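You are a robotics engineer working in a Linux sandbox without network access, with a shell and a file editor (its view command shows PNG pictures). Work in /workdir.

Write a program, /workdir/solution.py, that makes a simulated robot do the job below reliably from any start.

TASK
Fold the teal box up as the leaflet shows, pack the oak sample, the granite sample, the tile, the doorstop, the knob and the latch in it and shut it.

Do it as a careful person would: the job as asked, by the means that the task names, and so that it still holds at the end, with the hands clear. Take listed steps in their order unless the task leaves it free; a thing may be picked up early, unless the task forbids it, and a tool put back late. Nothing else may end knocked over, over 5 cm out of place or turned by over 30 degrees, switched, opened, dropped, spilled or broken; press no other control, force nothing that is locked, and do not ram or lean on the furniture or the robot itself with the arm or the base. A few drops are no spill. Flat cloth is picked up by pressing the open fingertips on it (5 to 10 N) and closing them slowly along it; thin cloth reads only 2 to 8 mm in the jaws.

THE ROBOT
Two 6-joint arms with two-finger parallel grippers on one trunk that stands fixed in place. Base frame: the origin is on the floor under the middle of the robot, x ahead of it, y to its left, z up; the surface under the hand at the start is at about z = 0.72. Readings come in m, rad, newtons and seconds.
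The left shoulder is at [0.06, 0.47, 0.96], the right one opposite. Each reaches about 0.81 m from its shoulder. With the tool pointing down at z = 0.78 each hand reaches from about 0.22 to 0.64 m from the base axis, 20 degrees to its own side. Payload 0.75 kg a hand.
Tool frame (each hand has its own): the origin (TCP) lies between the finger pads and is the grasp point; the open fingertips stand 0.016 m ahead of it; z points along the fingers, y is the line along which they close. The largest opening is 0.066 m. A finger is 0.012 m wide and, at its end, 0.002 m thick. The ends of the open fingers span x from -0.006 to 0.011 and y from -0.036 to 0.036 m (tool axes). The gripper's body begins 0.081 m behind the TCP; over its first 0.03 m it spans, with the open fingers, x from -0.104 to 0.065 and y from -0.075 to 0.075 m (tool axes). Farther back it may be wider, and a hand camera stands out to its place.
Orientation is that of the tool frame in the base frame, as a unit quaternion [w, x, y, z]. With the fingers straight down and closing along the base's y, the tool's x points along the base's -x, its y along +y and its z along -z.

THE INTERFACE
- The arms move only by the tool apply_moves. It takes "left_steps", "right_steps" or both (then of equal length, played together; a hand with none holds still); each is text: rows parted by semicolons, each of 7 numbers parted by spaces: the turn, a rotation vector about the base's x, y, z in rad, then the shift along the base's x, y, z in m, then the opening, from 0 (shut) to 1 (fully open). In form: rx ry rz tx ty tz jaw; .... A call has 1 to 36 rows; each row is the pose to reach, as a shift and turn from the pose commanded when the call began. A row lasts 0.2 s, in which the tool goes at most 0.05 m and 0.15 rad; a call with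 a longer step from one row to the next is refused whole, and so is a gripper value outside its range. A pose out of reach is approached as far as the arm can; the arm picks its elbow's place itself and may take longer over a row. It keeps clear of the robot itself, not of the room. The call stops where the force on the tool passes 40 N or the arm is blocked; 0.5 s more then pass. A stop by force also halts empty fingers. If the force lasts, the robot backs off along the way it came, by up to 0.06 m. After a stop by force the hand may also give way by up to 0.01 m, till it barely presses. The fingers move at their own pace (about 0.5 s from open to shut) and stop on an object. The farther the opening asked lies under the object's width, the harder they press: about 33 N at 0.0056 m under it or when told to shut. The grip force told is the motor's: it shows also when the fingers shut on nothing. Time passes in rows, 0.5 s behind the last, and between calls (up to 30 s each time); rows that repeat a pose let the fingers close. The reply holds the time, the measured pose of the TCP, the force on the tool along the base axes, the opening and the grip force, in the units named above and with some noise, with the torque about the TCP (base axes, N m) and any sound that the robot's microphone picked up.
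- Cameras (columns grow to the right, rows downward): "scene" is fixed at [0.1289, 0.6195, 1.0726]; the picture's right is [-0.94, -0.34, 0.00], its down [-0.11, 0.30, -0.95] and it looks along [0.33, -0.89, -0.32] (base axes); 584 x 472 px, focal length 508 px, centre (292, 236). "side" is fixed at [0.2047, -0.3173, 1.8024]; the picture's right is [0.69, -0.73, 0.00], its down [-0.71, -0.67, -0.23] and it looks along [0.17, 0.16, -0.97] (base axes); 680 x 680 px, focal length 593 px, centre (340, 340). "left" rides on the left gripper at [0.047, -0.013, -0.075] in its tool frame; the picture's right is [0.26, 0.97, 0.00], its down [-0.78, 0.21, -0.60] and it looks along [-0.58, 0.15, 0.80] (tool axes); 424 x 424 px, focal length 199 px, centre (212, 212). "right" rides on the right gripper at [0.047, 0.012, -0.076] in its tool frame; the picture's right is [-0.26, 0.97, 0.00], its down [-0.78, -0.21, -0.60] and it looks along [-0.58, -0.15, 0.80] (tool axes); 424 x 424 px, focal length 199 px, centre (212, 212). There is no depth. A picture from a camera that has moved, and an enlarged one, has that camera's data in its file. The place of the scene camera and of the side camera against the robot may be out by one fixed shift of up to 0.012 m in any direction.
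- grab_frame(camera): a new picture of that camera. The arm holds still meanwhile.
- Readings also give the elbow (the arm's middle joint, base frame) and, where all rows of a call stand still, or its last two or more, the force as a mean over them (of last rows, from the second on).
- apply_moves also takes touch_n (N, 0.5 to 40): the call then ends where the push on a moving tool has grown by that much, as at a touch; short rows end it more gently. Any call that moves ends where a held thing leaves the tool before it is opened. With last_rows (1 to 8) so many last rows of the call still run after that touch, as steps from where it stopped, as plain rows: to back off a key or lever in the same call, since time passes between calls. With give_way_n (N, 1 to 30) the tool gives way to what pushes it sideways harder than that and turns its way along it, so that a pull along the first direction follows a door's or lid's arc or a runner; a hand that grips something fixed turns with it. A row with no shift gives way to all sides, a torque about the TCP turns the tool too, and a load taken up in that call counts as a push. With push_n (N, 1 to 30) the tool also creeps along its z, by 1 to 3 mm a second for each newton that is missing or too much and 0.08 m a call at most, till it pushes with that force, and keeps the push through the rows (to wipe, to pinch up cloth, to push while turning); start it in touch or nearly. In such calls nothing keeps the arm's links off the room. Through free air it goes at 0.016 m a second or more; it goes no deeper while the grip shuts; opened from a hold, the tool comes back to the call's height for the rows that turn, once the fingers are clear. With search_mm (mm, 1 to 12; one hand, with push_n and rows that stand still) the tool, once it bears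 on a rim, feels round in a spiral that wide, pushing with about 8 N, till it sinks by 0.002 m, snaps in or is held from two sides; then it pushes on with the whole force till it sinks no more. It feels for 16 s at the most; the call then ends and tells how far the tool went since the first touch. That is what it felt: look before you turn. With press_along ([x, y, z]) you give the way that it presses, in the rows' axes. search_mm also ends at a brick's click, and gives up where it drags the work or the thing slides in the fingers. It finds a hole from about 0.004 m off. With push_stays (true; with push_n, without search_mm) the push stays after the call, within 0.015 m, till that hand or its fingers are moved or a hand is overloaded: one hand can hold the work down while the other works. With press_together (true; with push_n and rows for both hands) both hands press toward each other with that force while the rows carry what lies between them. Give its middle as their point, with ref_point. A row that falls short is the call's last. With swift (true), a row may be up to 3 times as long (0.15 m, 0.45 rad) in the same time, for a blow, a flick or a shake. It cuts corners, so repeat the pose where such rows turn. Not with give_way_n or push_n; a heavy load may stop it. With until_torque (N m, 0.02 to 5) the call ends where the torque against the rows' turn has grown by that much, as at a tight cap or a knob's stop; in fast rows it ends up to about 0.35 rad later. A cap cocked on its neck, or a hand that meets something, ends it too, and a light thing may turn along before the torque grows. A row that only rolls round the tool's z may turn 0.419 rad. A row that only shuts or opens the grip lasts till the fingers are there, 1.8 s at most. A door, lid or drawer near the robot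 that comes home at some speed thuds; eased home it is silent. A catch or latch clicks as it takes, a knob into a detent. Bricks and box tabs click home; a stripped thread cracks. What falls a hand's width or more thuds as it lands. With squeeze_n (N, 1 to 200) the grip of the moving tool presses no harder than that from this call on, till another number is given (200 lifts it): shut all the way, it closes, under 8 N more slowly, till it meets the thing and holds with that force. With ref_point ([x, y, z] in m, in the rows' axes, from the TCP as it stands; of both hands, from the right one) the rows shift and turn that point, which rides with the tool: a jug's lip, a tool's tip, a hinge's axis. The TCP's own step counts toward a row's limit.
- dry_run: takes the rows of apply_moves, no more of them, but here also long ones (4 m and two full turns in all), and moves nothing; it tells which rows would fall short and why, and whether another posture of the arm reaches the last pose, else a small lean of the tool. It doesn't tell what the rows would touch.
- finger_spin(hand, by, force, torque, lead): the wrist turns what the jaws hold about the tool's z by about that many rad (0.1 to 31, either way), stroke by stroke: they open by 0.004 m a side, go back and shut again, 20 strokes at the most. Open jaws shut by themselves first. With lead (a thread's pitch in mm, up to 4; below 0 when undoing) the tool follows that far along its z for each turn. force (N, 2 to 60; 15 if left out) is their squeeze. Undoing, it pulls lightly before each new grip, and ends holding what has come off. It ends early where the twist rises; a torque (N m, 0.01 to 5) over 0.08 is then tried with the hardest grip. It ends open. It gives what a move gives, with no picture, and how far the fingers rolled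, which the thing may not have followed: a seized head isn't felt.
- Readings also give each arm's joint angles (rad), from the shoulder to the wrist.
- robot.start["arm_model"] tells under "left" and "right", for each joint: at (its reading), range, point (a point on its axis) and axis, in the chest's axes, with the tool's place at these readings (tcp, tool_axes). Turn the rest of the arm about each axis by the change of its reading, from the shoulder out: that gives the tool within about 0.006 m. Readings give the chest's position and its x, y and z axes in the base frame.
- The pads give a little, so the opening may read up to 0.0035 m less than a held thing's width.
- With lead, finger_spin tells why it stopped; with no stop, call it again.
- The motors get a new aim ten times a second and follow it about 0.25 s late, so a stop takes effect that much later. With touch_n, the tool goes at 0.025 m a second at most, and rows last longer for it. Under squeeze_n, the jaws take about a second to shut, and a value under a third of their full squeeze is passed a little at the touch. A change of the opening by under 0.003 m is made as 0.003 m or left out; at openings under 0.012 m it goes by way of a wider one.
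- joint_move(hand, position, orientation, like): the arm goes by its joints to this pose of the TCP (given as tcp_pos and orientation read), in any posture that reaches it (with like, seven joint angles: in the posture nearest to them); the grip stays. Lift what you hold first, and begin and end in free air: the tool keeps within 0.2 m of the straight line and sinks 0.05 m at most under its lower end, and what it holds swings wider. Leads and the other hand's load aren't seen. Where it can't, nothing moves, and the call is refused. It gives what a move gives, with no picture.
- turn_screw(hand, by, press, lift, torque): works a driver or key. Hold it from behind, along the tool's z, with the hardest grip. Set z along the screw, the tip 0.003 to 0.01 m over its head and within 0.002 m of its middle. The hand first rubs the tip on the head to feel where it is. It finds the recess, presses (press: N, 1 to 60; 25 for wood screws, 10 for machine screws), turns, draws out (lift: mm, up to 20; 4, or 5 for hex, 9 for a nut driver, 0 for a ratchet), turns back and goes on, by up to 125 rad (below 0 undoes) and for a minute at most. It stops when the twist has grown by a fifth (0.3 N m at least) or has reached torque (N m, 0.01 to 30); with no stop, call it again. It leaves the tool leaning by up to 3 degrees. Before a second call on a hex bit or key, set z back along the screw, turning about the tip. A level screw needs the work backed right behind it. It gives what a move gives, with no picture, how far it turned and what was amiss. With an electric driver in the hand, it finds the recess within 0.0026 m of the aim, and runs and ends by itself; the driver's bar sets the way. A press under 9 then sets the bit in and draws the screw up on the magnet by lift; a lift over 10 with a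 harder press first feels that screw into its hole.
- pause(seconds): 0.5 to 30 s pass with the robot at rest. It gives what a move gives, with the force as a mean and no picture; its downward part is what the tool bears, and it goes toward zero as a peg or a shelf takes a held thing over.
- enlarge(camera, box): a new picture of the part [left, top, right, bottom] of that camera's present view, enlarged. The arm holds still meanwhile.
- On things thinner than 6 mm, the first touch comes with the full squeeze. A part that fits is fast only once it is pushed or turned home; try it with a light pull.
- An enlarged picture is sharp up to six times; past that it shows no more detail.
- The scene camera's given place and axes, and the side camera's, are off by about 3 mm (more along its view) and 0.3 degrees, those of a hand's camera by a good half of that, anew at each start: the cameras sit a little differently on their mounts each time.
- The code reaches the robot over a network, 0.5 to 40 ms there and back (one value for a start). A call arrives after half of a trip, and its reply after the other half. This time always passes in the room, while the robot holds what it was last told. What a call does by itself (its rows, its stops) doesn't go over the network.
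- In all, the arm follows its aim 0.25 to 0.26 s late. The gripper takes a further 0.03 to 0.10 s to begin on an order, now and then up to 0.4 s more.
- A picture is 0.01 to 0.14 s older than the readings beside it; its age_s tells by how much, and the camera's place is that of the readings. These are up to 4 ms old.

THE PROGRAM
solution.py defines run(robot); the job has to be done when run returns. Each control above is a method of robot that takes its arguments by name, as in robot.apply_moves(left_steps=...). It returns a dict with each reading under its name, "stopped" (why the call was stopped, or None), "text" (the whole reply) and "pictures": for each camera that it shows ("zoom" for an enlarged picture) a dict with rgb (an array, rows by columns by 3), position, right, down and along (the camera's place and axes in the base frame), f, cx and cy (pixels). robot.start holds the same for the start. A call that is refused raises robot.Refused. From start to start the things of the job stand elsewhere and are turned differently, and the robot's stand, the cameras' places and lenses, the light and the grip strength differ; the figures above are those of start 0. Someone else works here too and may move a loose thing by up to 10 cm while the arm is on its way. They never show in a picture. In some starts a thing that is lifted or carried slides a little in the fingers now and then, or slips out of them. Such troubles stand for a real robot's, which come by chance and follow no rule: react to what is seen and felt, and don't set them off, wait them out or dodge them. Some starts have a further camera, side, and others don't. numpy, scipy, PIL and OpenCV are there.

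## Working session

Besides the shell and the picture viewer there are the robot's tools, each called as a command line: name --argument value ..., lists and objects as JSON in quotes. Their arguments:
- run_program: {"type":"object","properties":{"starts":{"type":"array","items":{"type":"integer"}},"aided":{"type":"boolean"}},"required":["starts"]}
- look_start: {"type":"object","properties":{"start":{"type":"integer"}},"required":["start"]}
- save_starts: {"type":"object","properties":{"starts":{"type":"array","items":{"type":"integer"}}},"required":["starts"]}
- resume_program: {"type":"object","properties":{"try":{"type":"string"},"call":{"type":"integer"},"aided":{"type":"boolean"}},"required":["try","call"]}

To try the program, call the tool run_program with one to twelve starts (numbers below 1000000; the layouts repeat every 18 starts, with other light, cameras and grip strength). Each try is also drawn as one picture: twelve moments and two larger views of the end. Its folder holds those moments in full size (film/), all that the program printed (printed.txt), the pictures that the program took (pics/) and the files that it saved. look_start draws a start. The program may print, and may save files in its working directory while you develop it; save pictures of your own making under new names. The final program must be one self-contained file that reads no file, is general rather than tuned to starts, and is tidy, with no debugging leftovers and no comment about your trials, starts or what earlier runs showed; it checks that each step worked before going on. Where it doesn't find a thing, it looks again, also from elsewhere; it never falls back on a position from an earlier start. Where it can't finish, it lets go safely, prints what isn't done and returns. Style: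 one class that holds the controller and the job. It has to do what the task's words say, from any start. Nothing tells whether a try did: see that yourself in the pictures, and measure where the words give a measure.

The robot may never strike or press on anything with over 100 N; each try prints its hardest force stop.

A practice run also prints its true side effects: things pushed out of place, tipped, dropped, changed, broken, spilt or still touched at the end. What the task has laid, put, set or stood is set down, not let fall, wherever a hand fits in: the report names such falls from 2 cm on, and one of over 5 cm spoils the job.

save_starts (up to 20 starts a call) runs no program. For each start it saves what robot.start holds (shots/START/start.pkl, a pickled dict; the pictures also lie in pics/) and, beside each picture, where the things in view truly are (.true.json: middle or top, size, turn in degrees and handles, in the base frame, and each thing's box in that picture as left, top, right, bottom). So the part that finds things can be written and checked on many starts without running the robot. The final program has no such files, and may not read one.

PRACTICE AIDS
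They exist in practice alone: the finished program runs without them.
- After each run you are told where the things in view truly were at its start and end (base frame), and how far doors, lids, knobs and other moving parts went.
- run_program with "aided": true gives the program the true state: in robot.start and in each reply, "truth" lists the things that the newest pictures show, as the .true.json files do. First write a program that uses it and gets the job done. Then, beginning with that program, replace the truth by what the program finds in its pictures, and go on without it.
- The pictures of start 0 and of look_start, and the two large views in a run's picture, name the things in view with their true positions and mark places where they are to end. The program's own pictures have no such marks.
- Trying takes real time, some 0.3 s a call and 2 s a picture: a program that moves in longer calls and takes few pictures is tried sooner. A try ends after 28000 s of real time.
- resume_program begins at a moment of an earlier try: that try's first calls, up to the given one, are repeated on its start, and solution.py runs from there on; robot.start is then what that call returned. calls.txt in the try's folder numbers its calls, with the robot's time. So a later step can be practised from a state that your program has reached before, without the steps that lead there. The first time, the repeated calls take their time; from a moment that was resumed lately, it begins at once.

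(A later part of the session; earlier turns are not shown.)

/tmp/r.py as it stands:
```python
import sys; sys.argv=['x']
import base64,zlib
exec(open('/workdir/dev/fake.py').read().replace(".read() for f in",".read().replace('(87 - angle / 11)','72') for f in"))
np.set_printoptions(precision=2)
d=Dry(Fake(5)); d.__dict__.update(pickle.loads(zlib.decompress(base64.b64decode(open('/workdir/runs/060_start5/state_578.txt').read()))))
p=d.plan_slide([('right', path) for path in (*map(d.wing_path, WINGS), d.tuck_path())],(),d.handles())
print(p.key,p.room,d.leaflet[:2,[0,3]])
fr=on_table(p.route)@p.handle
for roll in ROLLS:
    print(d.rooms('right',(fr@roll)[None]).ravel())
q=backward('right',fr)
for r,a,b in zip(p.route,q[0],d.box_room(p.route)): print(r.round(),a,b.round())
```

```bash
cd /workdir/dev && cat c.py
```

```text
class Slip(Exception):
    """A step went otherwise than it should; it can be tried again."""


class OutOfReach(Slip):
    """A hand did not get to where it should."""


class Stuck(Exception):
    """The job cannot go on."""


class BoxPacker:
    """Folds the mailer box, packs it and shuts it, going by what the cameras on the hands see."""

    # ------------------------------------------------------------ driving the arms
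    def __init__(self, robot):
        self.robot = robot
        self.arms = {hand: SimpleNamespace(errors=np.zeros(12), offset=np.zeros(6), way=np.zeros(6), trim=np.zeros((2, 6)),
                                           push=np.zeros(3), roll=ROLLS[0], jaw=OPEN) for hand in HANDS}
        self.place = vec(0, 0, 0)
        self.bends = dict.fromkeys(PANELS, 0.0)
        self.leaflet = on_table((NEAREST_LEAFLET, 0, 0)) @ np.diag((1, 9, 1, 1))
        self.table = None
        self.things = {}
        self.packed = {}
        self.tries = collections.Counter()
        self.attempt = 0
        self.clicks = 0
        self.doubts = []
        self.handling = False
        self.counted = False
        self.read(robot.start)
        for hand in HANDS:
            self.lose_track(hand)

    @property
    def box(self):
        return on_table(self.place)

    @property
    def locked(self):
        return self.clicks >= 2 and self.bends['front'] > 75

    def height(self, **bends):
        return max(rim_points({**self.bends, **bends})[:, 2].max(), 25)

    def read(self, reply):
        self.clicks += sum(line.count('click') for line in reply.get('text', '').splitlines() if line.startswith('heard'))
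        for hand, arm in self.arms.items():
            if hand + '_tcp_pos' in reply:
                arm.q = np.delete(reply[hand + '_joint angles'], 2) * JOINT_SIGN[hand]
                arm.width, arm.force = reply[hand + '_width'] * 1000, reply[hand + '_force']
        return reply

    def hand(self, hand):
        """Where a hand is, in the base frame."""
        return forward(hand, self.arms[hand].q + self.arms[hand].offset)

    def aim(self, hand):
        return forward(hand, self.arms[hand].want + self.arms[hand].offset)

    def lose_track(self, hand):
        """After a stop, an arm's command is only known to lie near its reading."""
        arm = self.arms[hand]
        arm.command, arm.want = forward(hand, arm.q) @ inverse(TIPS), arm.q
        arm.push, arm.lost = np.zeros(3), True

    def reset(self, hand, q):
        """Go by the joints to a posture, so that the command is known again."""
        arm, tcp = self.arms[hand], forward(hand, q) @ inverse(TIPS)
        before = arm.q
        reply = self.read(self.robot.joint_move(
            hand=hand, position=list(tcp[:3, 3] / 1000), like=list(np.insert(q * JOINT_SIGN[hand], 2, 0)),
            orientation=list(np.roll(Rotation.from_matrix(tcp[:3, :3]).as_quat(), 1))))
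        self.lose_track(hand)
        if reply['stopped']:
            raise Slip(reply['stopped'])
        arm.command, arm.way, arm.lost = tcp, np.sign(arm.q - before), False

    def lead(self, hand, q):
        """How far the command has to lead the joints, against their friction and the wanted push."""
        arm, frames, rates = self.arms[hand], chain(hand, q), joint_rates(hand, q)
        points, tips, along = frames[:6, :3, 3], frames[6, :3, 3], frames[6, :3, 2]
        weight = 1.2 * points[2] + 0.9 * (tips - 215 * along) + 1.1 * (tips - 125 * along) - 3.2 * points[1]
        load = -np.cross(rates[1, 3:], weight)[2] / 1040
        rising = vec(2.2, -4.5 * load, 1, 3.5, 3, 3) / 1000 + arm.trim[0]
        falling = vec(-2.2, -29.5 * load, -13, -2.5, -5, -4) / 1000 + arm.trim[1]
        return (rising * (1 + arm.way) + falling * (1 - arm.way)) / 2 + rates[:, :3] @ arm.push / JOINT_STIFFNESS

    def command(self, hand, q):
        arm = self.arms[hand]
        arm.way = np.clip(arm.way + (q - arm.want) / 0.0007, -1, 1)
        arm.want = q
        return forward(hand, q + self.lead(hand, q)) @ inverse(TIPS)

    def send(self, hand, commands, **options):
        """Play commanded frames of the TCP; tells whether one of them was out of reach."""
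        arm, rows, short = self.arms[hand], [], False
        last = arm.command
        for command in commands:
            distance, angle = gap(last, command)
            count = int(max(distance / 48, angle / 8.2)) + 1
            rows += [blend(last, command, (i + 1) / count) for i in range(count)]
            last = command
        for i in range(0, len(rows), 36):
            text = '; '.join(' '.join('%.5f' % value for value in (
                *turn_between(arm.command, row), *(row - arm.command)[:3, 3] / 1000, arm.jaw / OPEN))
                for row in rows[i:i + 36])
            reply = self.read(self.robot.apply_moves(**{hand + '_steps': text}, **options))
            arm.command = rows[i:i + 36][-1]
            short |= 'out of reach' in reply['text']
            if reply['stopped']:
                for either in HANDS:
                    self.lose_track(either)
                raise Slip(reply['stopped'])
        arm.lost |= short
        return short

    def move(self, hand, path, step=30.0, twist=6.0, push=None, settle=False, frame=None):
        """Take a hand through frames given in the box's frame; `push` is the force to end with."""
        arm = self.arms[hand]
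        last, goals = self.aim(hand), []
        for goal in (self.box if frame is None else frame) @ np.reshape(path, (-1, 4, 4)) @ arm.roll:
            distance, angle = gap(last, goal)
            count = int(max(distance / step, angle / twist)) + 1
            goals += [blend(last, goal, (i + 1) / count) for i in range(count)]
            last = goal
        pushes = [arm.push] * len(goals)
        if push is not None:
            push = self.box[:3, :3] @ (vec(0, 0, -push) if np.isscalar(push) else vec(*push))
            goals += goals[-1:] * (3 - len(goals))
            pushes = np.linspace(arm.push, push, len(goals) + 1)[1:]
        commands = []
        for goal, arm.push in zip(goals, pushes):
            q = follow(hand, goal, arm.want + arm.offset) - arm.offset
            for between in np.linspace(arm.want, q, int(np.abs(q - arm.want).max() / 0.18) + 2)[1:]:
                commands.append(self.command(hand, between))
        if self.send(hand, commands) and gap(self.hand(hand), self.aim(hand))[0] > 10:
            self.lose_track(hand)
            raise OutOfReach('a pose was out of reach')
        if settle:
            self.settle(hand)

    def settle(self, hand):
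        """Work off what is left between a free hand and its aim."""
        arm = self.arms[hand]
        for tries in range(3):
            distance, angle = gap(self.hand(hand), self.aim(hand))
            if distance < 1.2 and angle < 0.8 or tries == 2 and distance < 3:
                return
            if distance > 18 or distance > 7 and arm.force @ (self.hand(hand) - self.aim(hand))[:3, 3] > 14 * distance:
                raise Slip('the %s hand met something on its way' % hand)
            error = arm.want - arm.q
            large = np.abs(error) > vec(1, 0.8, 1, 2.5, 2, 4) / 1000
            gain = np.where(error * arm.way > 0, 0.9, 0.5)
            arm.trim[(arm.way < 0) * 1, np.arange(6)] += np.clip(error, -0.008, 0.008) * large * gain
            arm.trim = np.clip(arm.trim, -0.012, 0.012)
            arm.way = np.where(large, np.sign(error), arm.way)
            self.send(hand, [self.command(hand, arm.want)])

    def press(self, hand, frame, newtons):
        """Press a hand down at a frame, till about this force is felt."""
        push = newtons / 4
        for _ in range(3):
            self.move(hand, frame, push=push)
            missing = newtons - self.arms[hand].force[2]
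            if missing < 3:
                return
            push = min(push + 0.8 * missing, 30)

    def jaws(self, hand, width, squeeze=200):
        arm = self.arms[hand]
        arm.jaw = min(width, OPEN)
        self.send(hand, [arm.command], squeeze_n=squeeze)
        return arm.width

    def grip(self, hand, least, most, squeeze=200):
        """Shut the jaws on something that should be this thick."""
        if not least < self.jaws(hand, 0, squeeze) < most:
            raise Slip('the %s hand holds %.1f mm' % (hand, self.arms[hand].width))

    def wait(self, seconds):
        self.read(self.robot.pause(seconds=seconds))

    def glide(self, hand, postures):
        if len(postures):
            self.send(hand, [self.command(hand, q - self.arms[hand].offset) for q in postures])

    def rise(self, hand, height):
        arm = self.arms[hand]
        arm.push = np.zeros(3)
        self.glide(hand, lift(hand, arm.want + arm.offset, height)[1:])

    def travel(self, hand, goal):
        """By the joints to a posture in the air, in an arc that is high enough to pass the box and the leaflet."""
        arm = self.arms[hand]
        if arm.lost:
            self.lose_track(hand)
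            with contextlib.suppress(self.robot.Refused):
                self.reset(hand, arm.q - vec(0, 0.03, 0, 0, 0, 0))
        start = arm.want + arm.offset
        shares = np.linspace(0, 1, int(np.abs(goal - start).max() / 0.13) + 2)
        for arc in (0, 0.08, 0.16, 0.28, 0.4):
            path = start + np.outer(shares, goal - start)
            path[:, 1] -= arc * np.minimum(2 * np.sin(np.pi * shares), 1)
            points = apply(np.array([forward(hand, q) for q in path]), np.r_[HAND_HULL, [(0, 0, 10)]])
            margins = np.minimum(points[..., 2] - TABLE - self.height(), self.clearance(points)).min(1)
            if np.all(margins > np.minimum(np.interp(shares, (0, 1), margins[[0, -1]]) - 4, 25)):
                break
        self.glide(hand, path[1:])
        if arm.lost or np.abs(arm.q - arm.want).max() > 0.4:
            self.reset(hand, arm.want)

    def choose_posture(self, hand, path, rolls):
        """The roll of the hand and the posture to begin a path in: roomy all along, and near the present one."""
        paths = np.array([path @ roll for roll in rolls])
        rooms, firsts = self.rooms(hand, paths), backward(hand, paths[:, 0])
        if rooms.max() < -8:
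            raise Slip('there is no room for the %s hand' % hand)
        scores = np.minimum(rooms, 18) - np.abs(firsts - self.arms[hand].q).sum(-1)
        wrist, roll = np.unravel_index(scores.argmax(), scores.shape)
        return rolls[roll], firsts[wrist, roll]

    def approach(self, hand, path, width, frame=None, rolls=ROLLS):
        """Bring a hand from above to the first frame of a path."""
        arm, height = self.arms[hand], self.height() + 45
        roll, posture = self.choose_posture(hand, (self.box if frame is None else frame) @ np.array(path), rolls)
        self.rise(hand, height)
        arm.roll, arm.jaw = roll, min(width, OPEN)
        descent = lift(hand, posture, height)[::-1]
        self.travel(hand, descent[0])
        self.glide(hand, descent[1:])

    def park(self, hand):
        spot = shift(300, 420 if hand == 'left' else -420, 1020)
        if gap(self.hand(hand), spot)[0] > 20:
            self.approach(hand, [spot @ DOWN], OPEN, BASE)

    def let_go(self):
        """Loosen both hands from whatever they touch and draw them back."""
        for hand, arm in self.arms.items():
            for _ in range(3):
                try:
                    if self.hand(hand)[2, 3] < TABLE + 260:
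                        if arm.jaw < arm.width - 2:
                            self.jaws(hand, arm.width + 16)
                        away = shift(z=10) @ self.aim(hand) @ shift(z=-45)
                        if self.room(hand, away[None], ROLLS[:1]) > -5:
                            self.move(hand, away @ arm.roll, push=0, frame=BASE)
                        self.rise(hand, self.height() + 60)
                    break
                except Slip:
                    continue

    # ------------------------------------------------------------ finding room
    def clearance(self, points):
        """Distance of points from the leaflet, which leans back from its foot."""
        ahead, aside, height = np.moveaxis(apply(inverse(self.leaflet), points), -1, 0)
        return np.maximum(0.8 * (0.73 * height - ahead), np.maximum(np.abs(aside) - 215, height - 270))

    def within_table(self, points):
        cells = np.clip((points[..., :2] - TABLE_CORNER) / TABLE_STEP, 0, vec(*self.table.shape[::-1]) - 1).astype(int)
        return self.table[cells[..., 1], cells[..., 0]]

    def rooms(self, hand, paths):
        """Least margin of paths (..., n, 4, 4) to the joints' limits, the robot's plate, the leaflet and the table.

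        The first axis tells which way the wrist is bent. Where it is nearly straight, the rolls have little margin."""
        q = np.unwrap(backward(hand, paths), axis=-2) - self.arms[hand].offset
        joints = np.minimum(q - JOINT_LOW, JOINT_HIGH - q) * vec(100, 250, 100, 150, 100, 150)
        joints[..., 3::2] *= np.minimum(np.abs(q[..., 4:5]), 0.7)
        swing = np.abs(np.diff(q[..., 3], prepend=q[..., :1, 3])).max(-1)
        points = apply(paths, HAND_HULL)
        around = np.minimum(self.clearance(points), points[..., 2] - TABLE + 5).min((-1, -2))
        rooms = np.minimum(np.minimum(joints.min((-1, -2)), 25 * (2 - swing)), around)
        near = (rooms > -15) & (points[..., 0].min((-1, -2)) < PLATE_FRONT + 45)
        x, _, z = np.moveaxis(apply(forward(hand, q[near]), OPEN_HULL), -1, 0)  # the robot goes by its own readings
        rooms[near] = np.minimum(rooms[near], np.maximum(x - PLATE_FRONT, z - PLATE_TOP).min((-1, -2)) + 4)
        return rooms

    def room(self, hand, paths, rolls=ROLLS):
        return np.max([self.rooms(hand, paths @ roll) for roll in rolls], (0, 1))

    def in_tray(self, place):
        return np.abs(apply(inverse(self.box), vec(*place[:2], TABLE))[:2]).max() < 96

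    def gaps_to(self, places, points):
        """How far the low parts of the box, at these places, stay from points of the table (last axis)."""
        rim = rim_points(self.bends)
        local = apply(inverse(on_table(places)), np.insert(points, 2, TABLE, 1))[..., :2]
        apart = cKDTree(rim[rim[:, 2] < 35, :2]).query(local, distance_upper_bound=120)[0]
        return np.where(np.abs(local).max(-1) < 100, 0, apart)

    def box_room(self, places, support=(), among_things=True):
        """Least margin of the box at these places to what is around it; the panels named need the table under them."""
        frames = on_table(places)
        points = apply(frames, rim_points(self.bends))
        room = np.minimum(self.clearance(points), np.where(points[..., 2] > TABLE + 30, points[..., 0] - PLATE_FRONT, 99)).min(-1)
        for name, place in self.things.items() if among_things else ():
            if not self.in_tray(place):
                room = np.minimum(room, self.gaps_to(places, place[None, :2])[:, 0] - KINDS[name].radius)
        corners = np.concatenate([PANELS[name].outline for name in ('floor', *support)])
        return np.minimum(room, self.within_table(apply(frames, np.insert(corners, 2, 0, 1))).min(-1) + 15)

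    def room_for(self, places, needs, support=(), among_things=True):
        """Least margin at each place of the box, for these (hand, path) needs."""
        room = self.box_room(places, support, among_things)
        for hand, path in needs:
            good = room > -15
            room[good] = np.minimum(room[good], self.room(hand, on_table(places[good])[:, None] @ np.array(path)))
        return room

    def handles(self):
        """Grips on the side walls to slide the box by: the wall, the hand's angle, and the place along the wall."""
        if self.bends['back'] > 45:
            return {}
        sides = [side for side in SIDES if self.bends[side] > 60] or [side for side in SIDES if self.bends[side] > RAISED]
        return {(side, angle, along): facing(PANELS[side].hinge, angle, HANDLE, along)
                for side in sides for angle in [max(65, self.bends[side])] for along in (0, -45, 45)}

    def routes(self, place):
        """Ways for the box to a place: straight, or with one part of the change made first or last."""
        for first in ((0.5, 0.5, 0.5), (1, 0, 0), (0, 1, 0), (1, 1, 0), (0, 0, 1), (1, 0, 1), (0, 1, 1)):
            corners = (self.place, self.place + (place - self.place) * first, place)
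            yield np.concatenate([np.linspace(a, b, int(np.abs((b - a) * (1, 1, 3)).max() / 20) + 2)
                                  for a, b in zip(corners, corners[1:])])

    def plan_slide(self, needs, support, handles, among_things=True):
        """The route and the handle that give these needs the most room; no route if the box stands well enough."""
        plan = SimpleNamespace(route=None, room=self.room_for(self.place[None], needs, support, among_things)[0])
        if plan.room > 8.5 or not handles:
            return plan
        places = grid_of(range(270, 561, 10), range(-680, 61, 20), range(-56, 57, 8))
        rooms = np.concatenate([self.room_for(part, needs, support, among_things) for part in np.array_split(places, 8)])
        scores = np.minimum(rooms, 28) - np.linalg.norm((places - self.place) * (1, 1, 3), axis=1) / 80
        best = plan.room + 3
        for i in np.argsort(-scores)[:60]:
            for route in self.routes(places[i]):
                if scores[i] <= best:
                    return plan
                passing = self.box_room(route, (), among_things)
                score = scores[i] + 3 * min(passing.min() - min(passing[0], 6) + 1, 0)
                for key, handle in handles.items() if score > best else ():
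                    path = on_table(route) @ handle
                    path = np.r_[path[:1] @ shift(z=-50), path, path[-1:] @ shift(z=-50)]
                    carried = min(score, 3 * self.room('right', path))
                    if carried > best:
                        best, plan = carried, SimpleNamespace(route=route, room=rooms[i] + carried - scores[i], key=key,
                                                              handle=handle, path=inverse(self.box) @ path[1:-1])
        return plan

    def slide(self, plan):
        """Slide the box along a route, by the handle that the right hand holds."""
        route = plan.route + np.linspace(self.place - plan.route[0], 0, len(plan.route))
        frames = on_table(route) @ plan.handle
        try:
            self.move('right', shift(z=1) @ frames, step=21, twist=7, frame=BASE)
            self.place = route[-1]
        except OutOfReach:
            self.place = route[max(np.argmin([gap(frame, self.hand('right'))[0] for frame in frames]) - 1, 0)]
        self.move('right', plan.handle)

    def make_room(self, needs, support=(), clearing=True):
        """Slide the box to where the hands can do what comes next; things that lie in its way are set aside."""
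        for _ in range(2):
            plan = self.plan_slide(needs, support, self.handles())
            if plan.room < 6 and self.things and clearing:
                free = self.plan_slide(needs, support, self.handles(), among_things=False)
                if free.route is not None and free.room > plan.room + 4:
                    self.clear_way(free.route)
                    plan = self.plan_slide(needs, support, self.handles())
            if plan.route is None:
                return
            side, angle, along = plan.key
            self.watch('left')
            self.take_flap(side, angle, 49, HANDLE, plan.path, along)
            self.slide(plan)
            self.jaws('right', 22)
            self.move('right', plan.handle @ shift(z=-50))
            self.survey({side: max(self.bends[side], 32)})
            if self.room_for(self.place[None], needs, support)[0] > 3:
                return
```

```bash
cd /workdir/dev && cat l.py j.py dv.py r.py
```

```text
    # ------------------------------------------------------------ looking
    def state(self):
        return np.r_[self.place, [self.bends[name] for name in NAMES], self.arms['left'].errors, self.arms['right'].errors]

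    def adopt(self, state):
        self.place, self.bends = state[PLACE], dict(zip(NAMES, state[BENDS]))
        if self.bends['front'] > 75:  # the front wall stays upright only when it is rolled in
            self.bends.update(rim=LOCKED['rim'], inner=LOCKED['inner'])

    def view(self, hand, part=None):
        """A picture by a hand's camera, or an enlarged one of a part of its view."""
        reply = self.robot.grab_frame(camera=hand) if part is None else self.robot.enlarge(camera=hand, box=part)
        view = make_view(self.read(reply)['pictures'][hand if part is None else 'zoom'], hand, self.arms[hand].q)
        set_camera(view, self.arms[hand].errors)
        return view

    def close_up(self, hand):
        """An enlarged picture of the part of a hand's view that holds the box."""
        arm = self.arms[hand]
        lens = SimpleNamespace(hand=hand, q=arm.q, **arm.lens)
        set_camera(lens, arm.errors)
        pixels = project(lens, apply(self.box, rim_points(self.bends)))
        size = min(arm.fingers.shape)
        half = np.clip(np.ptp(pixels, axis=0).max() / 2 + 25, 40, size / 2)
        middle = np.clip((pixels.min(0) + pixels.max(0)) / 2, half, size - half)
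        return self.view(hand, [int(value) for value in (*middle - half, *middle + half)])

    def point_at(self, hand, tips, target, across, rolls=ROLLS):
        """Hold an open hand at `tips`, pointing at a target; its picture's width lies along the heading `across`."""
        along = (target - tips) / np.linalg.norm(target - tips)
        side = np.cross(turn('z', across)[:3, 0], along)
        side /= np.linalg.norm(side)
        frame = shift(*tips)
        frame[:3, :3] = np.c_[side, np.cross(along, side), along]
        if self.room(hand, frame[None], rolls) < 3:
            return False
        distance, angle = gap(self.hand(hand), frame @ self.arms[hand].roll)
        if distance > 30 or angle > 6 or self.arms[hand].width < OPEN - 2:
            self.approach(hand, [frame], OPEN, BASE, rolls)
        return True

    def watch(self, hand, aside=0.0):
        """Hold a hand well away on its own side, looking at the box."""
        target = vec(*apply(self.box, vec(0, -40, 0))[:2], TABLE + 20)
        y = max(self.place[1] + 430, 180) if hand == 'left' else min(self.place[1] - 430, -400)
        for x in (340 + aside, 380, 420):
            if self.point_at(hand, vec(x, y, TABLE + 310), target, 0):
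                return
        self.park(hand)

    def overlook(self, hand, target, aside=0.0):
        """Hold a hand high over a point of the table, or as near there as it gets."""
        out = target[:2] + (aside - 30, 0) - SHOULDER[hand][:2]
        for reach in (460, 420, 380, 340):
            tips = SHOULDER[hand][:2] + out * min(1, reach / np.linalg.norm(out))
            if self.point_at(hand, vec(max(tips[0], 270), tips[1], TABLE + 330), vec(*target[:2], TABLE), self.place[2] + 90):
                return

    def survey(self, expected=None):
        """Look at the box with both hands, from elsewhere too if need be; the bends named may have changed so."""
        loose, earlier, guess = expected or {}, self.state(), self.state()
        guess[BENDS] = [loose.get(name, self.bends[name]) for name in NAMES]
        for aside in (0, 90, -60):
            for hand in HANDS:
                self.rise(hand, max(self.height(), self.height(**loose)) + 45)
            self.watch('left', aside)
            self.overlook('right', apply(self.box, vec(0, -50, 0)), aside)
            views = [self.view('right'), self.view('left') if aside else self.close_up('left')]
            found = max((match(views, start, loose, (42, 42, 12)) for start in (guess, earlier)),
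                        key=lambda result: result.merit)
            for start, names, ranges in ((guess, loose, (150, 150, 42)), (None, NAMES[1:], (24, 24, 6))):
                if found.agreement < 0.93:
                    start = np.r_[found.state[:BENDS.stop], guess[BENDS.stop:]] if start is None else start
                    found = max(found, match(views, start, names, ranges), key=lambda result: result.merit)
            if found.agreement > 0.85:
                return self.adopt(found.state)
        raise Stuck('the box is not to be made out')

    def glance(self, hand, *names, held=0.0):
        """From just over the work, take the box's place as this hand sees it; past a thing of radius `held`, only check it."""
        view, guess, tips = self.view(hand), self.state(), self.hand(hand)[:3, 3]
        size = 1.3 * held * view.f / np.linalg.norm(tips - view.camera[:3, 3])
        cv2.circle(view.shows, project(view, tips).astype(int), int(size), 0, -1)
        bends = [4.0 if name in names else 0.7 * (name != 'floor') for name in NAMES]
        state = fit([view], guess, guess, spreads((1.5, 1.5, 0.4), bends, np.zeros(12)), (8, 5, 3, 2, 2))[0]
        (fine, _), (rough, count) = (agreement([view], state_frames(state), slack) for slack in (3, 15))
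        if max(fine, rough) < 0.65 and count > 15 and all(np.linalg.norm(tips - spot) > 12 for spot in self.doubts):
            self.doubts.append(tips)  # a view that has misled once is not heeded again
            raise Slip('the box is not where it was')
        if not held:
            self.adopt(state)

    def spot(self, hand, name):
        """Find a thing again in one hand's view; its turn is given nearest to the one known."""
        known, view = self.things[name], prepare(self.view(hand), self.arms[hand].fingers)
        found = find_things([view], [name], known[:2] - 62, known[:2] + 62)
        if name not in found:
            raise Slip('the %s is not where it was' % name)
        place = found[name][0]
        if KINDS[name] is BLOCK:
            place[2] = known[2] + (place[2] - known[2] + 90) % 180 - 90
        else:
            place[2] = known[2] + (not KINDS[name].round) * ((place[2] - known[2] + 180) % 360 - 180)
        self.things[name] = place
        return place

    def calibrate(self, hand):
        """Learn an arm's errors from pictures of the flat blank, taken in many postures."""
        arm, views = self.arms[hand], []
        side = 1 if hand == 'left' else -1
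        outline = apply(self.box, rim_points(self.bends))
        for i, (x, y, height, lean_x, lean_y) in enumerate(CALIBRATION_SPOTS):
            tips = vec(x, side * y, TABLE + height)
            ahead = tips + height * vec(lean_x, -side * lean_y, -1)
            target = outline[np.linalg.norm(outline - ahead, axis=1).argmin()].copy()
            target[2] = min(target[2], tips[2] - 0.7 * np.linalg.norm((target - tips)[:2]))
            if self.point_at(hand, tips, target, 90 * (i % 2), ROLLS[i // 2 % 2:][:1]) \
                    or self.point_at(hand, tips, target, 90 * (i % 2)):
                views.append(self.view(hand))
        grey = usual_grey(views)
        arm.lens, arm.fingers = dict(mount=views[0].mount, f=views[0].f, centre=views[0].centre), finger_mask(grey)
        return [prepare(view, arm.fingers) for view in views], mount_shift(views[0], grey)

    def get_ready(self):
        """Find the blank, learn the arms' errors on it, and find the leaflet, the table and the things."""
        self.park('left')
        self.find_blank()
        prior = np.r_[self.place, np.zeros(len(self.state()) - 3)]
        spread, views = spreads((50, 50, 20), 0, UNKNOWN_ARM), []
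        for hand in ('right', 'left'):
            more, (mount, misfit) = self.calibrate(hand)
            self.park(hand)
            if misfit < 0.7 and np.abs(mount).max() < 12:
                prior[ERRORS[hand]][6:9], spread[ERRORS[hand]][6:9] = mount, 0.6
            views += more
            state, offsets = fit(views, self.state(), prior, spread, (40, 30, 20, 12, 8, 5, 3, 2, 2))
            self.place = state[PLACE]
            for name, arm in self.arms.items():
                arm.errors = state[ERRORS[name]]
                arm.offset = arm.errors[:6]
            if agreement(more, state_frames(state))[0] < 0.85:
                raise Stuck('the %s hand does not make out the blank' % hand)
        self.leaflet = on_table(find_leaflet([view for view in views if view.hand == 'right'])[0])
        self.table = table_map(views + self.look_for_things(views))

    def find_blank(self):
        for y in (-250, -50, -450):
            self.point_at('right', vec(340, min(y, -150), TABLE + 340), vec(400, y, TABLE), 90)
            view = self.view('right')
            self.place = search_place([view], self.bends, vec(400, y + 50, 0), (200, 300, 80), (25, 25, 8))
            state = fit([view], self.state(), self.state(), spreads((100, 100, 30), 0, UNKNOWN_ARM), (25, 15, 8, 5, 3))[0]
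            share, count = agreement([view], state_frames(state))
            if share > 0.85 and count > 80:
                self.place, self.arms['right'].errors = state[PLACE], state[ERRORS['right']]
                return
        raise Stuck('the blank is not to be seen')

    def look_for_things(self, earlier=()):
        """Look the table over, and again from elsewhere, till every thing that is not packed has been found."""
        views, wanted = [], [name for name in KINDS if name not in self.packed]
        for spots in SEARCH_SPOTS:
            for hand, x, y in spots:
                self.park(HANDS[hand == 'left'])
                self.overlook(hand, vec(x, y))
                views.append(prepare(self.view(hand), self.arms[hand].fingers))
            found = find_things([*earlier, *views], LOOKS, vec(150, -450), vec(800, 520))
            self.things = {name: found[name][0] for name in wanted if name in found}
            if len(self.things) == len(wanted):
                return views
        raise Stuck('not to be seen: ' + ', '.join(name for name in wanted if name not in self.things))

    # ------------------------------------------------------------ folding
    def take_hold(self, path, opening, *names, hand='right'):
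        """Come to the first frame of a path, look, and go on to the second; `path` gives the frames afresh."""
        self.approach(hand, path(), opening)
        self.glance(hand, *names)
        self.move(hand, path()[:2], step=15, settle=True)
        return path()

    def hold_down(self, hand, path):
        self.approach(hand, path, 0)
        self.move(hand, shift(z=8) @ path[-1], settle=True)
        self.press(hand, path[-1], 20)

    @staticmethod
    def ear_pinch(ear, angle, width, height=0.0):
        """The inner fingertip stands just behind an ear's hinge, the outer one beyond the ear's end."""
        inward = -5 * np.sign(PANELS[ear].hinge[0, 1] * PANELS[ear].hinge[0, 3])
        return facing(PANELS[ear].hinge @ shift(-3.2, inward, CARD / 2 + height), angle, 0, off=width / 2)

    def pinch_path(self, ear):
        return [self.ear_pinch(ear, 87.6, 63, 45)] + [self.ear_pinch(ear, angle, 60) for angle in sweep(88, 138)]

    def handiest_ear(self, ears):
        def room(ear):
            corners = apply(self.box, np.insert(PANELS[ear].outline, 2, 0, 1))
            return min(self.room('right', self.box @ self.pinch_path(ear)), self.within_table(corners).min() + 10, 30) \
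                - 4 * self.tries['tip ear', (ear,), 0]
        return max(ears, key=room)

    def tip_ear(self, ear):
        """Tip a flat ear up by its end edge, so that it can be taken hold of."""
        arm = self.arms['right']
        self.make_room([('right', self.pinch_path(ear))], (ear,))
        self.approach('right', self.pinch_path(ear), OPEN)
        self.glance('right')
        level = (87.4, 88.8, 86.0, 87.4)[self.attempt % 4]  # the arm's true tilt is not known that well
        self.move('right', self.ear_pinch(ear, level, 64, 5), settle=True)
        self.move('right', self.ear_pinch(ear, level, 64), push=8)
        if self.jaws('right', 0, squeeze=7) > 52:
            self.move('right', self.ear_pinch(ear, 93, arm.width), twist=0.5, push=16)
        for angle in (102, 120, 138):
            if arm.width > 45:
                self.move('right', self.ear_pinch(ear, angle, arm.width), twist=2.4)
        if arm.width <= 45:
            self.move('right', shift(z=10) @ self.aim('right') @ arm.roll, push=0, frame=BASE)
            raise Slip('the ear slid out from between the fingers')
        width = arm.width
        self.jaws('right', OPEN)
        self.move('right', self.ear_pinch(ear, 110, (width + OPEN) / 2))
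        self.move('right', self.ear_pinch(ear, 110, OPEN, 45), push=0)

    @staticmethod
    def ear_edges(ear, angle, height=0.0, outward=0.0):
        """The fingers lie against the long edges of a tipped ear, whose side wall stands at `angle`."""
        hinge = PANELS[PANELS[ear].parent].hinge
        along = 126 * np.sign(hinge[1, 1] * PANELS[ear].hinge[1, 3])
        return facing(hinge @ turn('y', -angle) @ shift(25.4 + outward, along, 4.5 + height), 90, 0)

    @staticmethod
    def wall_path(side, first=65, top=140):
        hinge = PANELS[side].hinge
        return [facing(hinge, first, 74, off=22)] + [facing(hinge, angle, 26) for angle in sweep(first, top)]

    def raise_side(self, ear):
        """Hold a tipped ear by its edges, take the blank to where there is room, and turn the side wall up a little."""
        side, lifting = PANELS[ear].parent, [self.ear_edges(ear, angle) for angle in sweep(0, 56)]
        plan = self.plan_slide([('right', lifting), ('right', self.wall_path(side))], (), {ear: lifting[0]})
        onward = [*plan.path, *plan.path[-1] @ inverse(lifting[0]) @ lifting] if plan.route is not None else lifting
        self.take_hold(lambda: [self.ear_edges(ear, 0, 45), lifting[0], *onward], 60)
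        self.grip('right', 36, 48, squeeze=25)
        if plan.route is not None:
            self.slide(plan)
        self.move('right', lifting)
        self.wait(5)
        self.move('right', [self.ear_edges(ear, angle) for angle in sweep(46, 28)])
        self.jaws('right', 49)
        self.arms['right'].jaw = 58
        self.move('right', [self.ear_edges(ear, 28, 10, 3), self.ear_edges(ear, 28, 60, 3)], step=12)

    def take_flap(self, name, angle, length, radius, path, along=0.0):
        """Shut the jaws on a flap's faces, `radius` from its hinge; the hand may point more steeply than the flap lies."""
        hinge, slant = PANELS[name].hinge, np.radians(angle - self.bends[name])
        out = (radius - 3 * np.sin(slant)) * np.cos(slant)
        outer, inner = length * np.sin(slant) + CARD / 2, out * np.tan(slant) - CARD / 2
        off = (outer + inner) / 2
        self.take_hold(lambda: [facing(hinge, angle, reach, along, off) for reach in (length + 25, out)] + list(path),
                       max(outer - inner + 10, 26), name)
        self.grip('right', 1.5, 26)
        self.move('right', facing(hinge, angle, radius, along), step=6)
< truncated lines 262-268 >
... in EARS if PANELS[ear].parent == side) < 50 else 92  # ears meet the floor
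        path = self.wall_path(side, first, top)
        self.make_room([('right', path)])
        self.take_flap(side, first, 49, 26, path[1:])
        self.move('right', path[1:])
        self.wait(20)
        self.move('right', [facing(hinge, angle, 26) for angle in sweep(top, 82)])
        self.jaws('right', 22)
        self.move('right', facing(hinge, 82, 74))

    def ear_grip(self, ear, angle, out=42.0, depth=14.0):
        """The hand comes down along the hinge of an upright ear and has it between the fingers."""
        hinge = crease(ear, self.bends)
        up = np.sign(hinge[2, 1])
        return hinge @ turn('y', -angle) @ shift(out, up * (21.7 - depth), 0) @ turn('x', 90 * up)

    def ear_path(self, ear):
        rest = self.bends[ear]
        return [self.ear_grip(ear, rest, depth=-35)] + [self.ear_grip(ear, angle) for angle in sweep(rest, 158)]

    def turn_ears(self, *ears):
        """Turn the ears of one side wall in, while the left hand holds the front flap down."""
        tips = shift(-55 if ears[0][-1] == '+' else 55, 183, CARD) @ turn('x', -35) @ DOWN @ turn('z', 90)
        hold = [shift(z=40) @ tips, tips]
        self.make_room([('left', hold)] + [('right', self.ear_path(ear)) for ear in ears], ('front', 'inner'))
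        self.hold_down('left', hold)
        for ear in ears:
            side = PANELS[ear].parent
            path = self.take_hold(lambda: self.ear_path(ear), 24, ear, side)
            self.grip('right', 1.5, 9)
            self.move('right', path[2:], twist=8)
            self.wait(15)
            self.bends[side] = 88.0  # the ear draws its wall upright, from where that springs back a little
            self.move('right', [self.ear_grip(ear, angle) for angle in sweep(158, 90)], twist=8)
            self.jaws('right', 16)
            self.move('right', self.ear_grip(ear, 90, depth=-30))
            self.bends.update({ear: 89.0, side: 82.0})
        self.move('left', hold[0], push=0)

    @staticmethod
    def tipping(wall, grip, top):
        """A path that comes to a grip on the tray and tips the tray over a wall's hinge."""
        hinge = PANELS[wall].hinge
        return [grip @ shift(z=-55)] + [hinge @ turn('y', angle) @ inverse(hinge) @ grip for angle in sweep(0, top)]

    def tip_tray(self, path, newtons, seconds, opening):
        """The table bends the flat wall that the tray is tipped over, which then stands off it."""
        self.move('right', path[2:], push=newtons)
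        self.wait(seconds)
        self.move('right', path[:0:-1], push=0)
        self.jaws('right', opening)
        self.move('right', path[0])

    def start_front(self):
        def path():
            return self.tipping('front', self.ear_grip('front ear-', self.bends['front ear-'], 32, 28), 50)
        self.make_room([('right', path())], ('front',))
        frames = self.take_hold(path, 22, 'front ear-', 'side-')
        self.grip('right', 1.5, 9)
        self.tip_tray(frames, 10, 10, 16)

    def raise_front(self):
        """Take the whole front flap deep between the fingers and bring the front wall upright."""
        hinge = PANELS['front'].hinge
        path = [facing(hinge, angle, 34) for angle in sweep(45, 90)]
        self.make_room([('right', [facing(hinge, 45, 120, off=24)] + path)])
        self.take_flap('front', 45, 94, 43, path)
        self.jaws('right', 10)
        self.move('right', path[0], step=6)
        self.grip('right', 1.2, 6)
        self.move('right', path)
        self.wait(15)
        self.move('right', [facing(hinge, angle, 34) for angle in sweep(90, 50)])
        self.jaws('right', 30)
        self.move('right', facing(hinge, 50, 125))

    @staticmethod
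    def rim_grip(front, rim, out=1.3):
        """The fingertips lie on the narrow rim, and the fingers keep the inner wall in line with it."""
        return facing(crease('rim', {'front': front}), rim, out)

    def curl_path(self):
        front, rim = self.bends['front'], self.bends['rim']
        return [self.rim_grip(front, rim, 85), self.rim_grip(front - 1, rim)] \
            + [self.rim_grip(front - 6, angle) for angle in sweep(rim, 146 - front)]

    def curl_rim(self):
        """Bend the crease at the front wall's top, while the wall is kept low."""
        self.make_room([('right', self.curl_path())])
        path = self.take_hold(self.curl_path, 26, 'front')
        front = self.bends['front']
        self.grip('right', 1.5, 9)
        self.move('right', path[2:], push=5)
        self.wait(10)
        self.move('right', [self.rim_grip(front - 3, angle) for angle in sweep(141 - front, 50)], push=0)
        self.jaws('right', 24)
        self.move('right', self.rim_grip(front - 3, 50, 85))

    @staticmethod
    def astride(y, z, lean, width):
        """The fingers stand astride the front wall, the outer one's tip at y and z."""
        return facing(shift(0, y, z) @ turn('z', 90), 90 - lean, 0, off=-width / 2)

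    def roll_in(self):
        """The right hand holds the floor down; the left one stands the front wall up and rolls its top over the ears."""
        tips = shift(0, -42, CARD) @ turn('x', 28) @ DOWN
        hold = [shift(z=60) @ tips, tips]
        path = [self.astride(*key[:4]) for key in ROLLING]
        self.make_room([('left', path), ('right', hold)])
        self.hold_down('right', hold)
        self.approach('left', path, 50)
        self.glance('left', 'front', 'rim')
        for frame, (*_, width, push) in zip(path[1:], ROLLING[1:]):
            self.arms['left'].jaw = width
            if not self.rub('left', frame, push):
                self.press('right', tips, 20)
        self.seat_tabs('left')
        self.move('right', hold[0], push=0)

    def seat_tabs(self, hand):
        """Squeeze the front wall's layers together, so that the tabs get over their slots, and stroke them down."""
        for _ in range(3):
            width = self.jaws(hand, 0)
            if width < 9.6:
                break
            self.jaws(hand, width + 5)  # rocking the fingers lifts the tabs, which scrape on the floor
            self.rub(hand, self.astride(103.5, 15, -6, width + 4), 0)
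            self.jaws(hand, 0)
            self.rub(hand, self.astride(103, 17, 5, (width + 9) / 2), 0)
        for height in (12, 7):
            self.jaws(hand, 0)
            self.jaws(hand, 0, squeeze=6)
            self.rub(hand, self.astride(103, height, 0, 9), 8)
            if self.clicks >= 2:
                break
        self.jaws(hand, 24, squeeze=6)
        self.move(hand, self.astride(110, 90, 0, 24), push=0)

    def rub(self, hand, frame, push):
        """Move with the card between the fingers; the robot stops short of the end if the card gives way."""
        try:
            self.move(hand, frame, step=10, twist=4, push=push)
        except Slip as trouble:
            if 'left the tool' not in str(trouble):
                raise
            return False
        return True

    @staticmethod
    def front_grip(height=26.0):
        return facing(shift(0, 98.1, CARD / 2) @ turn('z', 90), 90, height)

    def lock_front(self):
        """Press on the front wall's top, so that its tabs click into their slots; if they don't, seat them anew."""
        press = [self.front_grip(height) @ turn('z', 90) for height in (75, 51)]
        pinch = [self.front_grip(80), self.front_grip(18)]
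        hand = max(HANDS, key=lambda hand: self.room_for(self.place[None], [(hand, press), (hand, pinch)])[0])
        self.make_room([(hand, press), (hand, pinch)])
        self.park(HANDS[hand == 'left'])
        self.approach(hand, press, OPEN)
        self.glance(hand, 'front')
        self.move(hand, shift(z=8) @ press[1], settle=True)
        self.press(hand, press[1], 25)
        self.move(hand, press[0], push=0)
        if not self.locked:
            self.take_hold(lambda: pinch, 46, hand=hand)
            self.seat_tabs(hand)

    def start_back(self):
        path = self.tipping('back', self.front_grip(), 75)
        self.make_room([('right', path)], ('back',))
        self.take_hold(lambda: path, 30)
        self.grip('right', 5, 11)
        self.tip_tray(path, 5, 5, 30)


import pickle,base64,zlib,time,traceback,builtins
np.set_printoptions(precision=1, suppress=True, linewidth=200)
TN={'front wall':'front','wall top':'rim','inner wall':'inner','back wall':'back','lid':'lid','lid flap':'tuck'}
for a_,m_ in(('left','+'),('right','-')): TN.update({a_+' side':'side'+m_,a_+' front ear':'front ear'+m_,a_+' back ear':'back ear'+m_,a_+' lid wing':'wing'+m_})
def short(n): return n.replace('front e','fe').replace('back e','be').replace('ar','').replace('side','s').replace('wing','w')
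def S(a,k=0): return ' '.join(('%.'+str(k)+'f')%x for x in np.ravel(a)).replace('-0 ','0 ')
FULL=open('full.txt','w')
def log(*a): builtins.print(*a,file=FULL,flush=True)
def print(*a): builtins.print(*a); log(*a)
class Counting:
    def __init__(s,r,n): s.r=r; s.n=n; s.start=r.start; s.Refused=r.Refused
    def __getattr__(s,k):
        def f(**kw):
            out=getattr(s.r,k)(**kw); s.n+=1; return out
        return f
class Dev(BoxPacker):
    tb=None; rec=[]; stop_at=None; line=''
    def read(s,r):
        super().read(r)
        if s.tb is None: s.tb={}; s.shown={}; s.tbox=None; s.tt={}
        for t in r.get('truth',[]) or []:
            t['t']=r.get('t')
            if 'now' in t: s.tb[TN[t['name'][9:]]]=t['now']
            elif t['name']=='teal box': s.tbox=t
            elif t['name'] in KINDS: s.tt[t['name']]=t
        for l in r.get('text','').split('\n'):
            if l.startswith('heard'): log('   !',l[:100]); s.line+=' <'+l[7:30]+'>'
        if r.get('stopped'): log('   STOP',r['stopped'])
        if 'out of reach' in r.get('text',''): log('   REACH',[l[:200] for l in r['text'].split('\n') if 'reach' in l],{h:S(a.q,2)+' want '+S(a.want,2) for h,a in s.arms.items()})
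        s.t=r.get('t',0); s.F={h:r.get(h+'_force',(0,0,0)) for h in HANDS}
        return r
    def tplace(s): t=s.tbox; return vec(t['centre'][0]*1e3,t['centre'][1]*1e3,t['yaw']%360-180) if t else s.place
    def tthing(s,n): t=s.tt[n]; return vec(t['centre'][0]*1e3,t['centre'][1]*1e3,t.get('yaw',0))
    def changed(s):
        ch={short(n):v for n,v in s.tb.items() if abs(v-s.shown.get(n,0))>1.5}; s.shown.update({n:v for n,v in s.tb.items() if short(n) in ch})
        out=' '.join('%s %.0f'%x for x in ch.items())
        for n in s.packed:
            if n in s.tt and s.tt[n].get('t')==s.tbox.get('t'):
                p=apply(inverse(on_table(s.tplace())),vec(*s.tthing(n)[:2],0))[:2]
                if np.linalg.norm(p-s.shown.get(n,0))>3: s.shown[n]=p; out+=' %s(%s)'%(n[:4],S(p))
        return out
    def wrong(s,k=4): return ' '.join('%s %.0f/%.0f'%(short(n),s.bends[n],v) for n,v in s.tb.items() if abs(v-s.bends[n])>k)
    def note(s,text,hand):
        a=s.arms[hand]; B=inverse(s.box); e=(B@s.hand(hand)-B@s.aim(hand))[:3,3]; d=B[:3,:3]@np.r_[(s.tplace()-s.place)[:2],0]
        log(f"    {s.robot.n} {hand[0]} {text} w{a.width:.1f} e[{S(e)}] F[{S(B[:3,:3]@s.F[hand])}] box[{S([d[0],d[1],s.tplace()[2]-s.place[2],s.tbox['tilt'] if s.tbox else 0])}]",s.changed())
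    def move(s,hand,*a,**k):
        try: super().move(hand,*a,**k)
        finally: s.note('move',hand)
    def jaws(s,hand,width,*a,**k):
        if k.get('squeeze',99)<7: w=super().jaws(hand,width,*a,**k); s.note('jaws %d soft'%width,hand); return w
        w=super().jaws(hand,width,*a,**k); s.note('jaws %d'%width,hand)
        if width==0: s.line+=' w%.1f'%w
        return w
    def wait(s,t): super().wait(t); s.note('wait','right')
    def view(s,hand,part=None):
        v=super().view(hand,part); s.rec.append(dict(n=s.robot.n,hand=hand,q=v.q,zoom=part is not None,state=s.state(),tb=dict(s.tb),tplace=s.tplace(),tt={n:s.tthing(n) for n in s.tt},by=traceback.extract_stack()[-2].name)); return v
    def glance(s,hand,*names,**k):
        p=s.place.copy()
        try: super().glance(hand,*names,**k)
        finally: log('   %d glance by[%s] err[%s]'%(s.robot.n,S(s.place-p,1),S(s.place-s.tplace(),1)),s.wrong(2.5))
    def spot(s,hand,name):
        p=s.things[name].copy(); r=super().spot(hand,name)
        e=r-s.tthing(name) if name in s.tt else r*0; e[2]=(e[2]+90)%180-90
        log('   %d spot %s by[%s] err[%s]'%(s.robot.n,name,S(r-p,1),S(e,1))); s.line+=' %s:%s[%s]'%(name[:4],hand[0],S(e[:2 if KINDS[name].round else 3])); return r
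    def survey(s,expected=None):
        p=s.place.copy(); MATCH.clear(); s.rec.append(dict(survey=expected,state=s.state()))
        try: super().survey(expected)
        finally:
            e=s.place-s.tplace(); log('   %d survey at[%s] by[%s] err[%s] agree[%s]'%(s.robot.n,S(s.place),S(s.place-p),S(e,1),S(MATCH,2)),s.wrong(2.5))
            if np.abs(e).max()>3 or s.wrong(7) or len(MATCH)>2: s.line+=' (%d err[%s] %s a[%s])'%(s.robot.n,S(e),s.wrong(7),S(MATCH,2))
    def slide(s,p):
        super().slide(p); s.line+=' >[%s]'%S(s.place)
    def look_for_things(s,*a):
        try: return super().look_for_things(*a)
        finally:
            out=[]
            for n,p in s.things.items():
                e=p-s.tthing(n) if n in s.tt else p*0; e[2]=(e[2]+90)%180-90; out.append('%s[%s]'%(n[:4],S(e[:2 if KINDS[n].round else 3])))
            s.line+=' things '+' '.join(out)
    def get_ready(s):
        if STATE:
            s.__dict__.update(pickle.loads(zlib.decompress(base64.b64decode(STATE)))); s.robot.n=s.calls; s.rec=[]; return
        super().get_ready()
        print(s.robot.n,'ready [%s] err[%s] leaflet[%s]'%(S(s.place),S(s.place-s.tplace(),1),S(s.leaflet[:2,3])),s.line)
    def perform(s,action,args,bends):
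        s.calls=s.robot.n; s.line=''; before=dict(s.tb or s.bends); est=dict(s.bends)
        keep={k:v for k,v in s.__dict__.items() if k not in('robot','rec')}
        open('state_%d.txt'%s.calls,'wb').write(base64.b64encode(zlib.compress(pickle.dumps(keep))))
        name=action.__name__+' '+','.join(map(short,args))
        if s.stop_at and action.__name__ in s.stop_at: raise SystemExit
        log('==',s.calls,name)
        try: super().perform(action,args,bends)
        finally:
            now=s.tb or s.bends
            print(s.calls,name+s.line,'|',' '.join('%s %.0f'%(short(n),v) for n,v in now.items() if abs(v-before.get(n,0))>3))
MATCH=[]; match0=match
def match(*a):
    r=match0(*a); MATCH.append(r.agreement); return r
def run(robot):
    b=Dev(Counting(robot,0)); b.stop_at=STOP
    try: b.work()
    except SystemExit: pass
    finally:
        pickle.dump(dict(rec=b.rec,fingers={h:getattr(a,'fingers',None) for h,a in b.arms.items()}),open('log.pkl','wb'))
        print('END calls',b.robot.n,'t %.0f cpu %.0f'%(b.t,time.process_time()),{n[:4]:S(apply(inverse(on_table(b.tplace())),vec(*b.tthing(n)[:2],b.tt[n]['centre'][2]*1e3))) for n in b.tt if n in b.packed})


def run(robot):
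    BoxPacker(robot).work()
```

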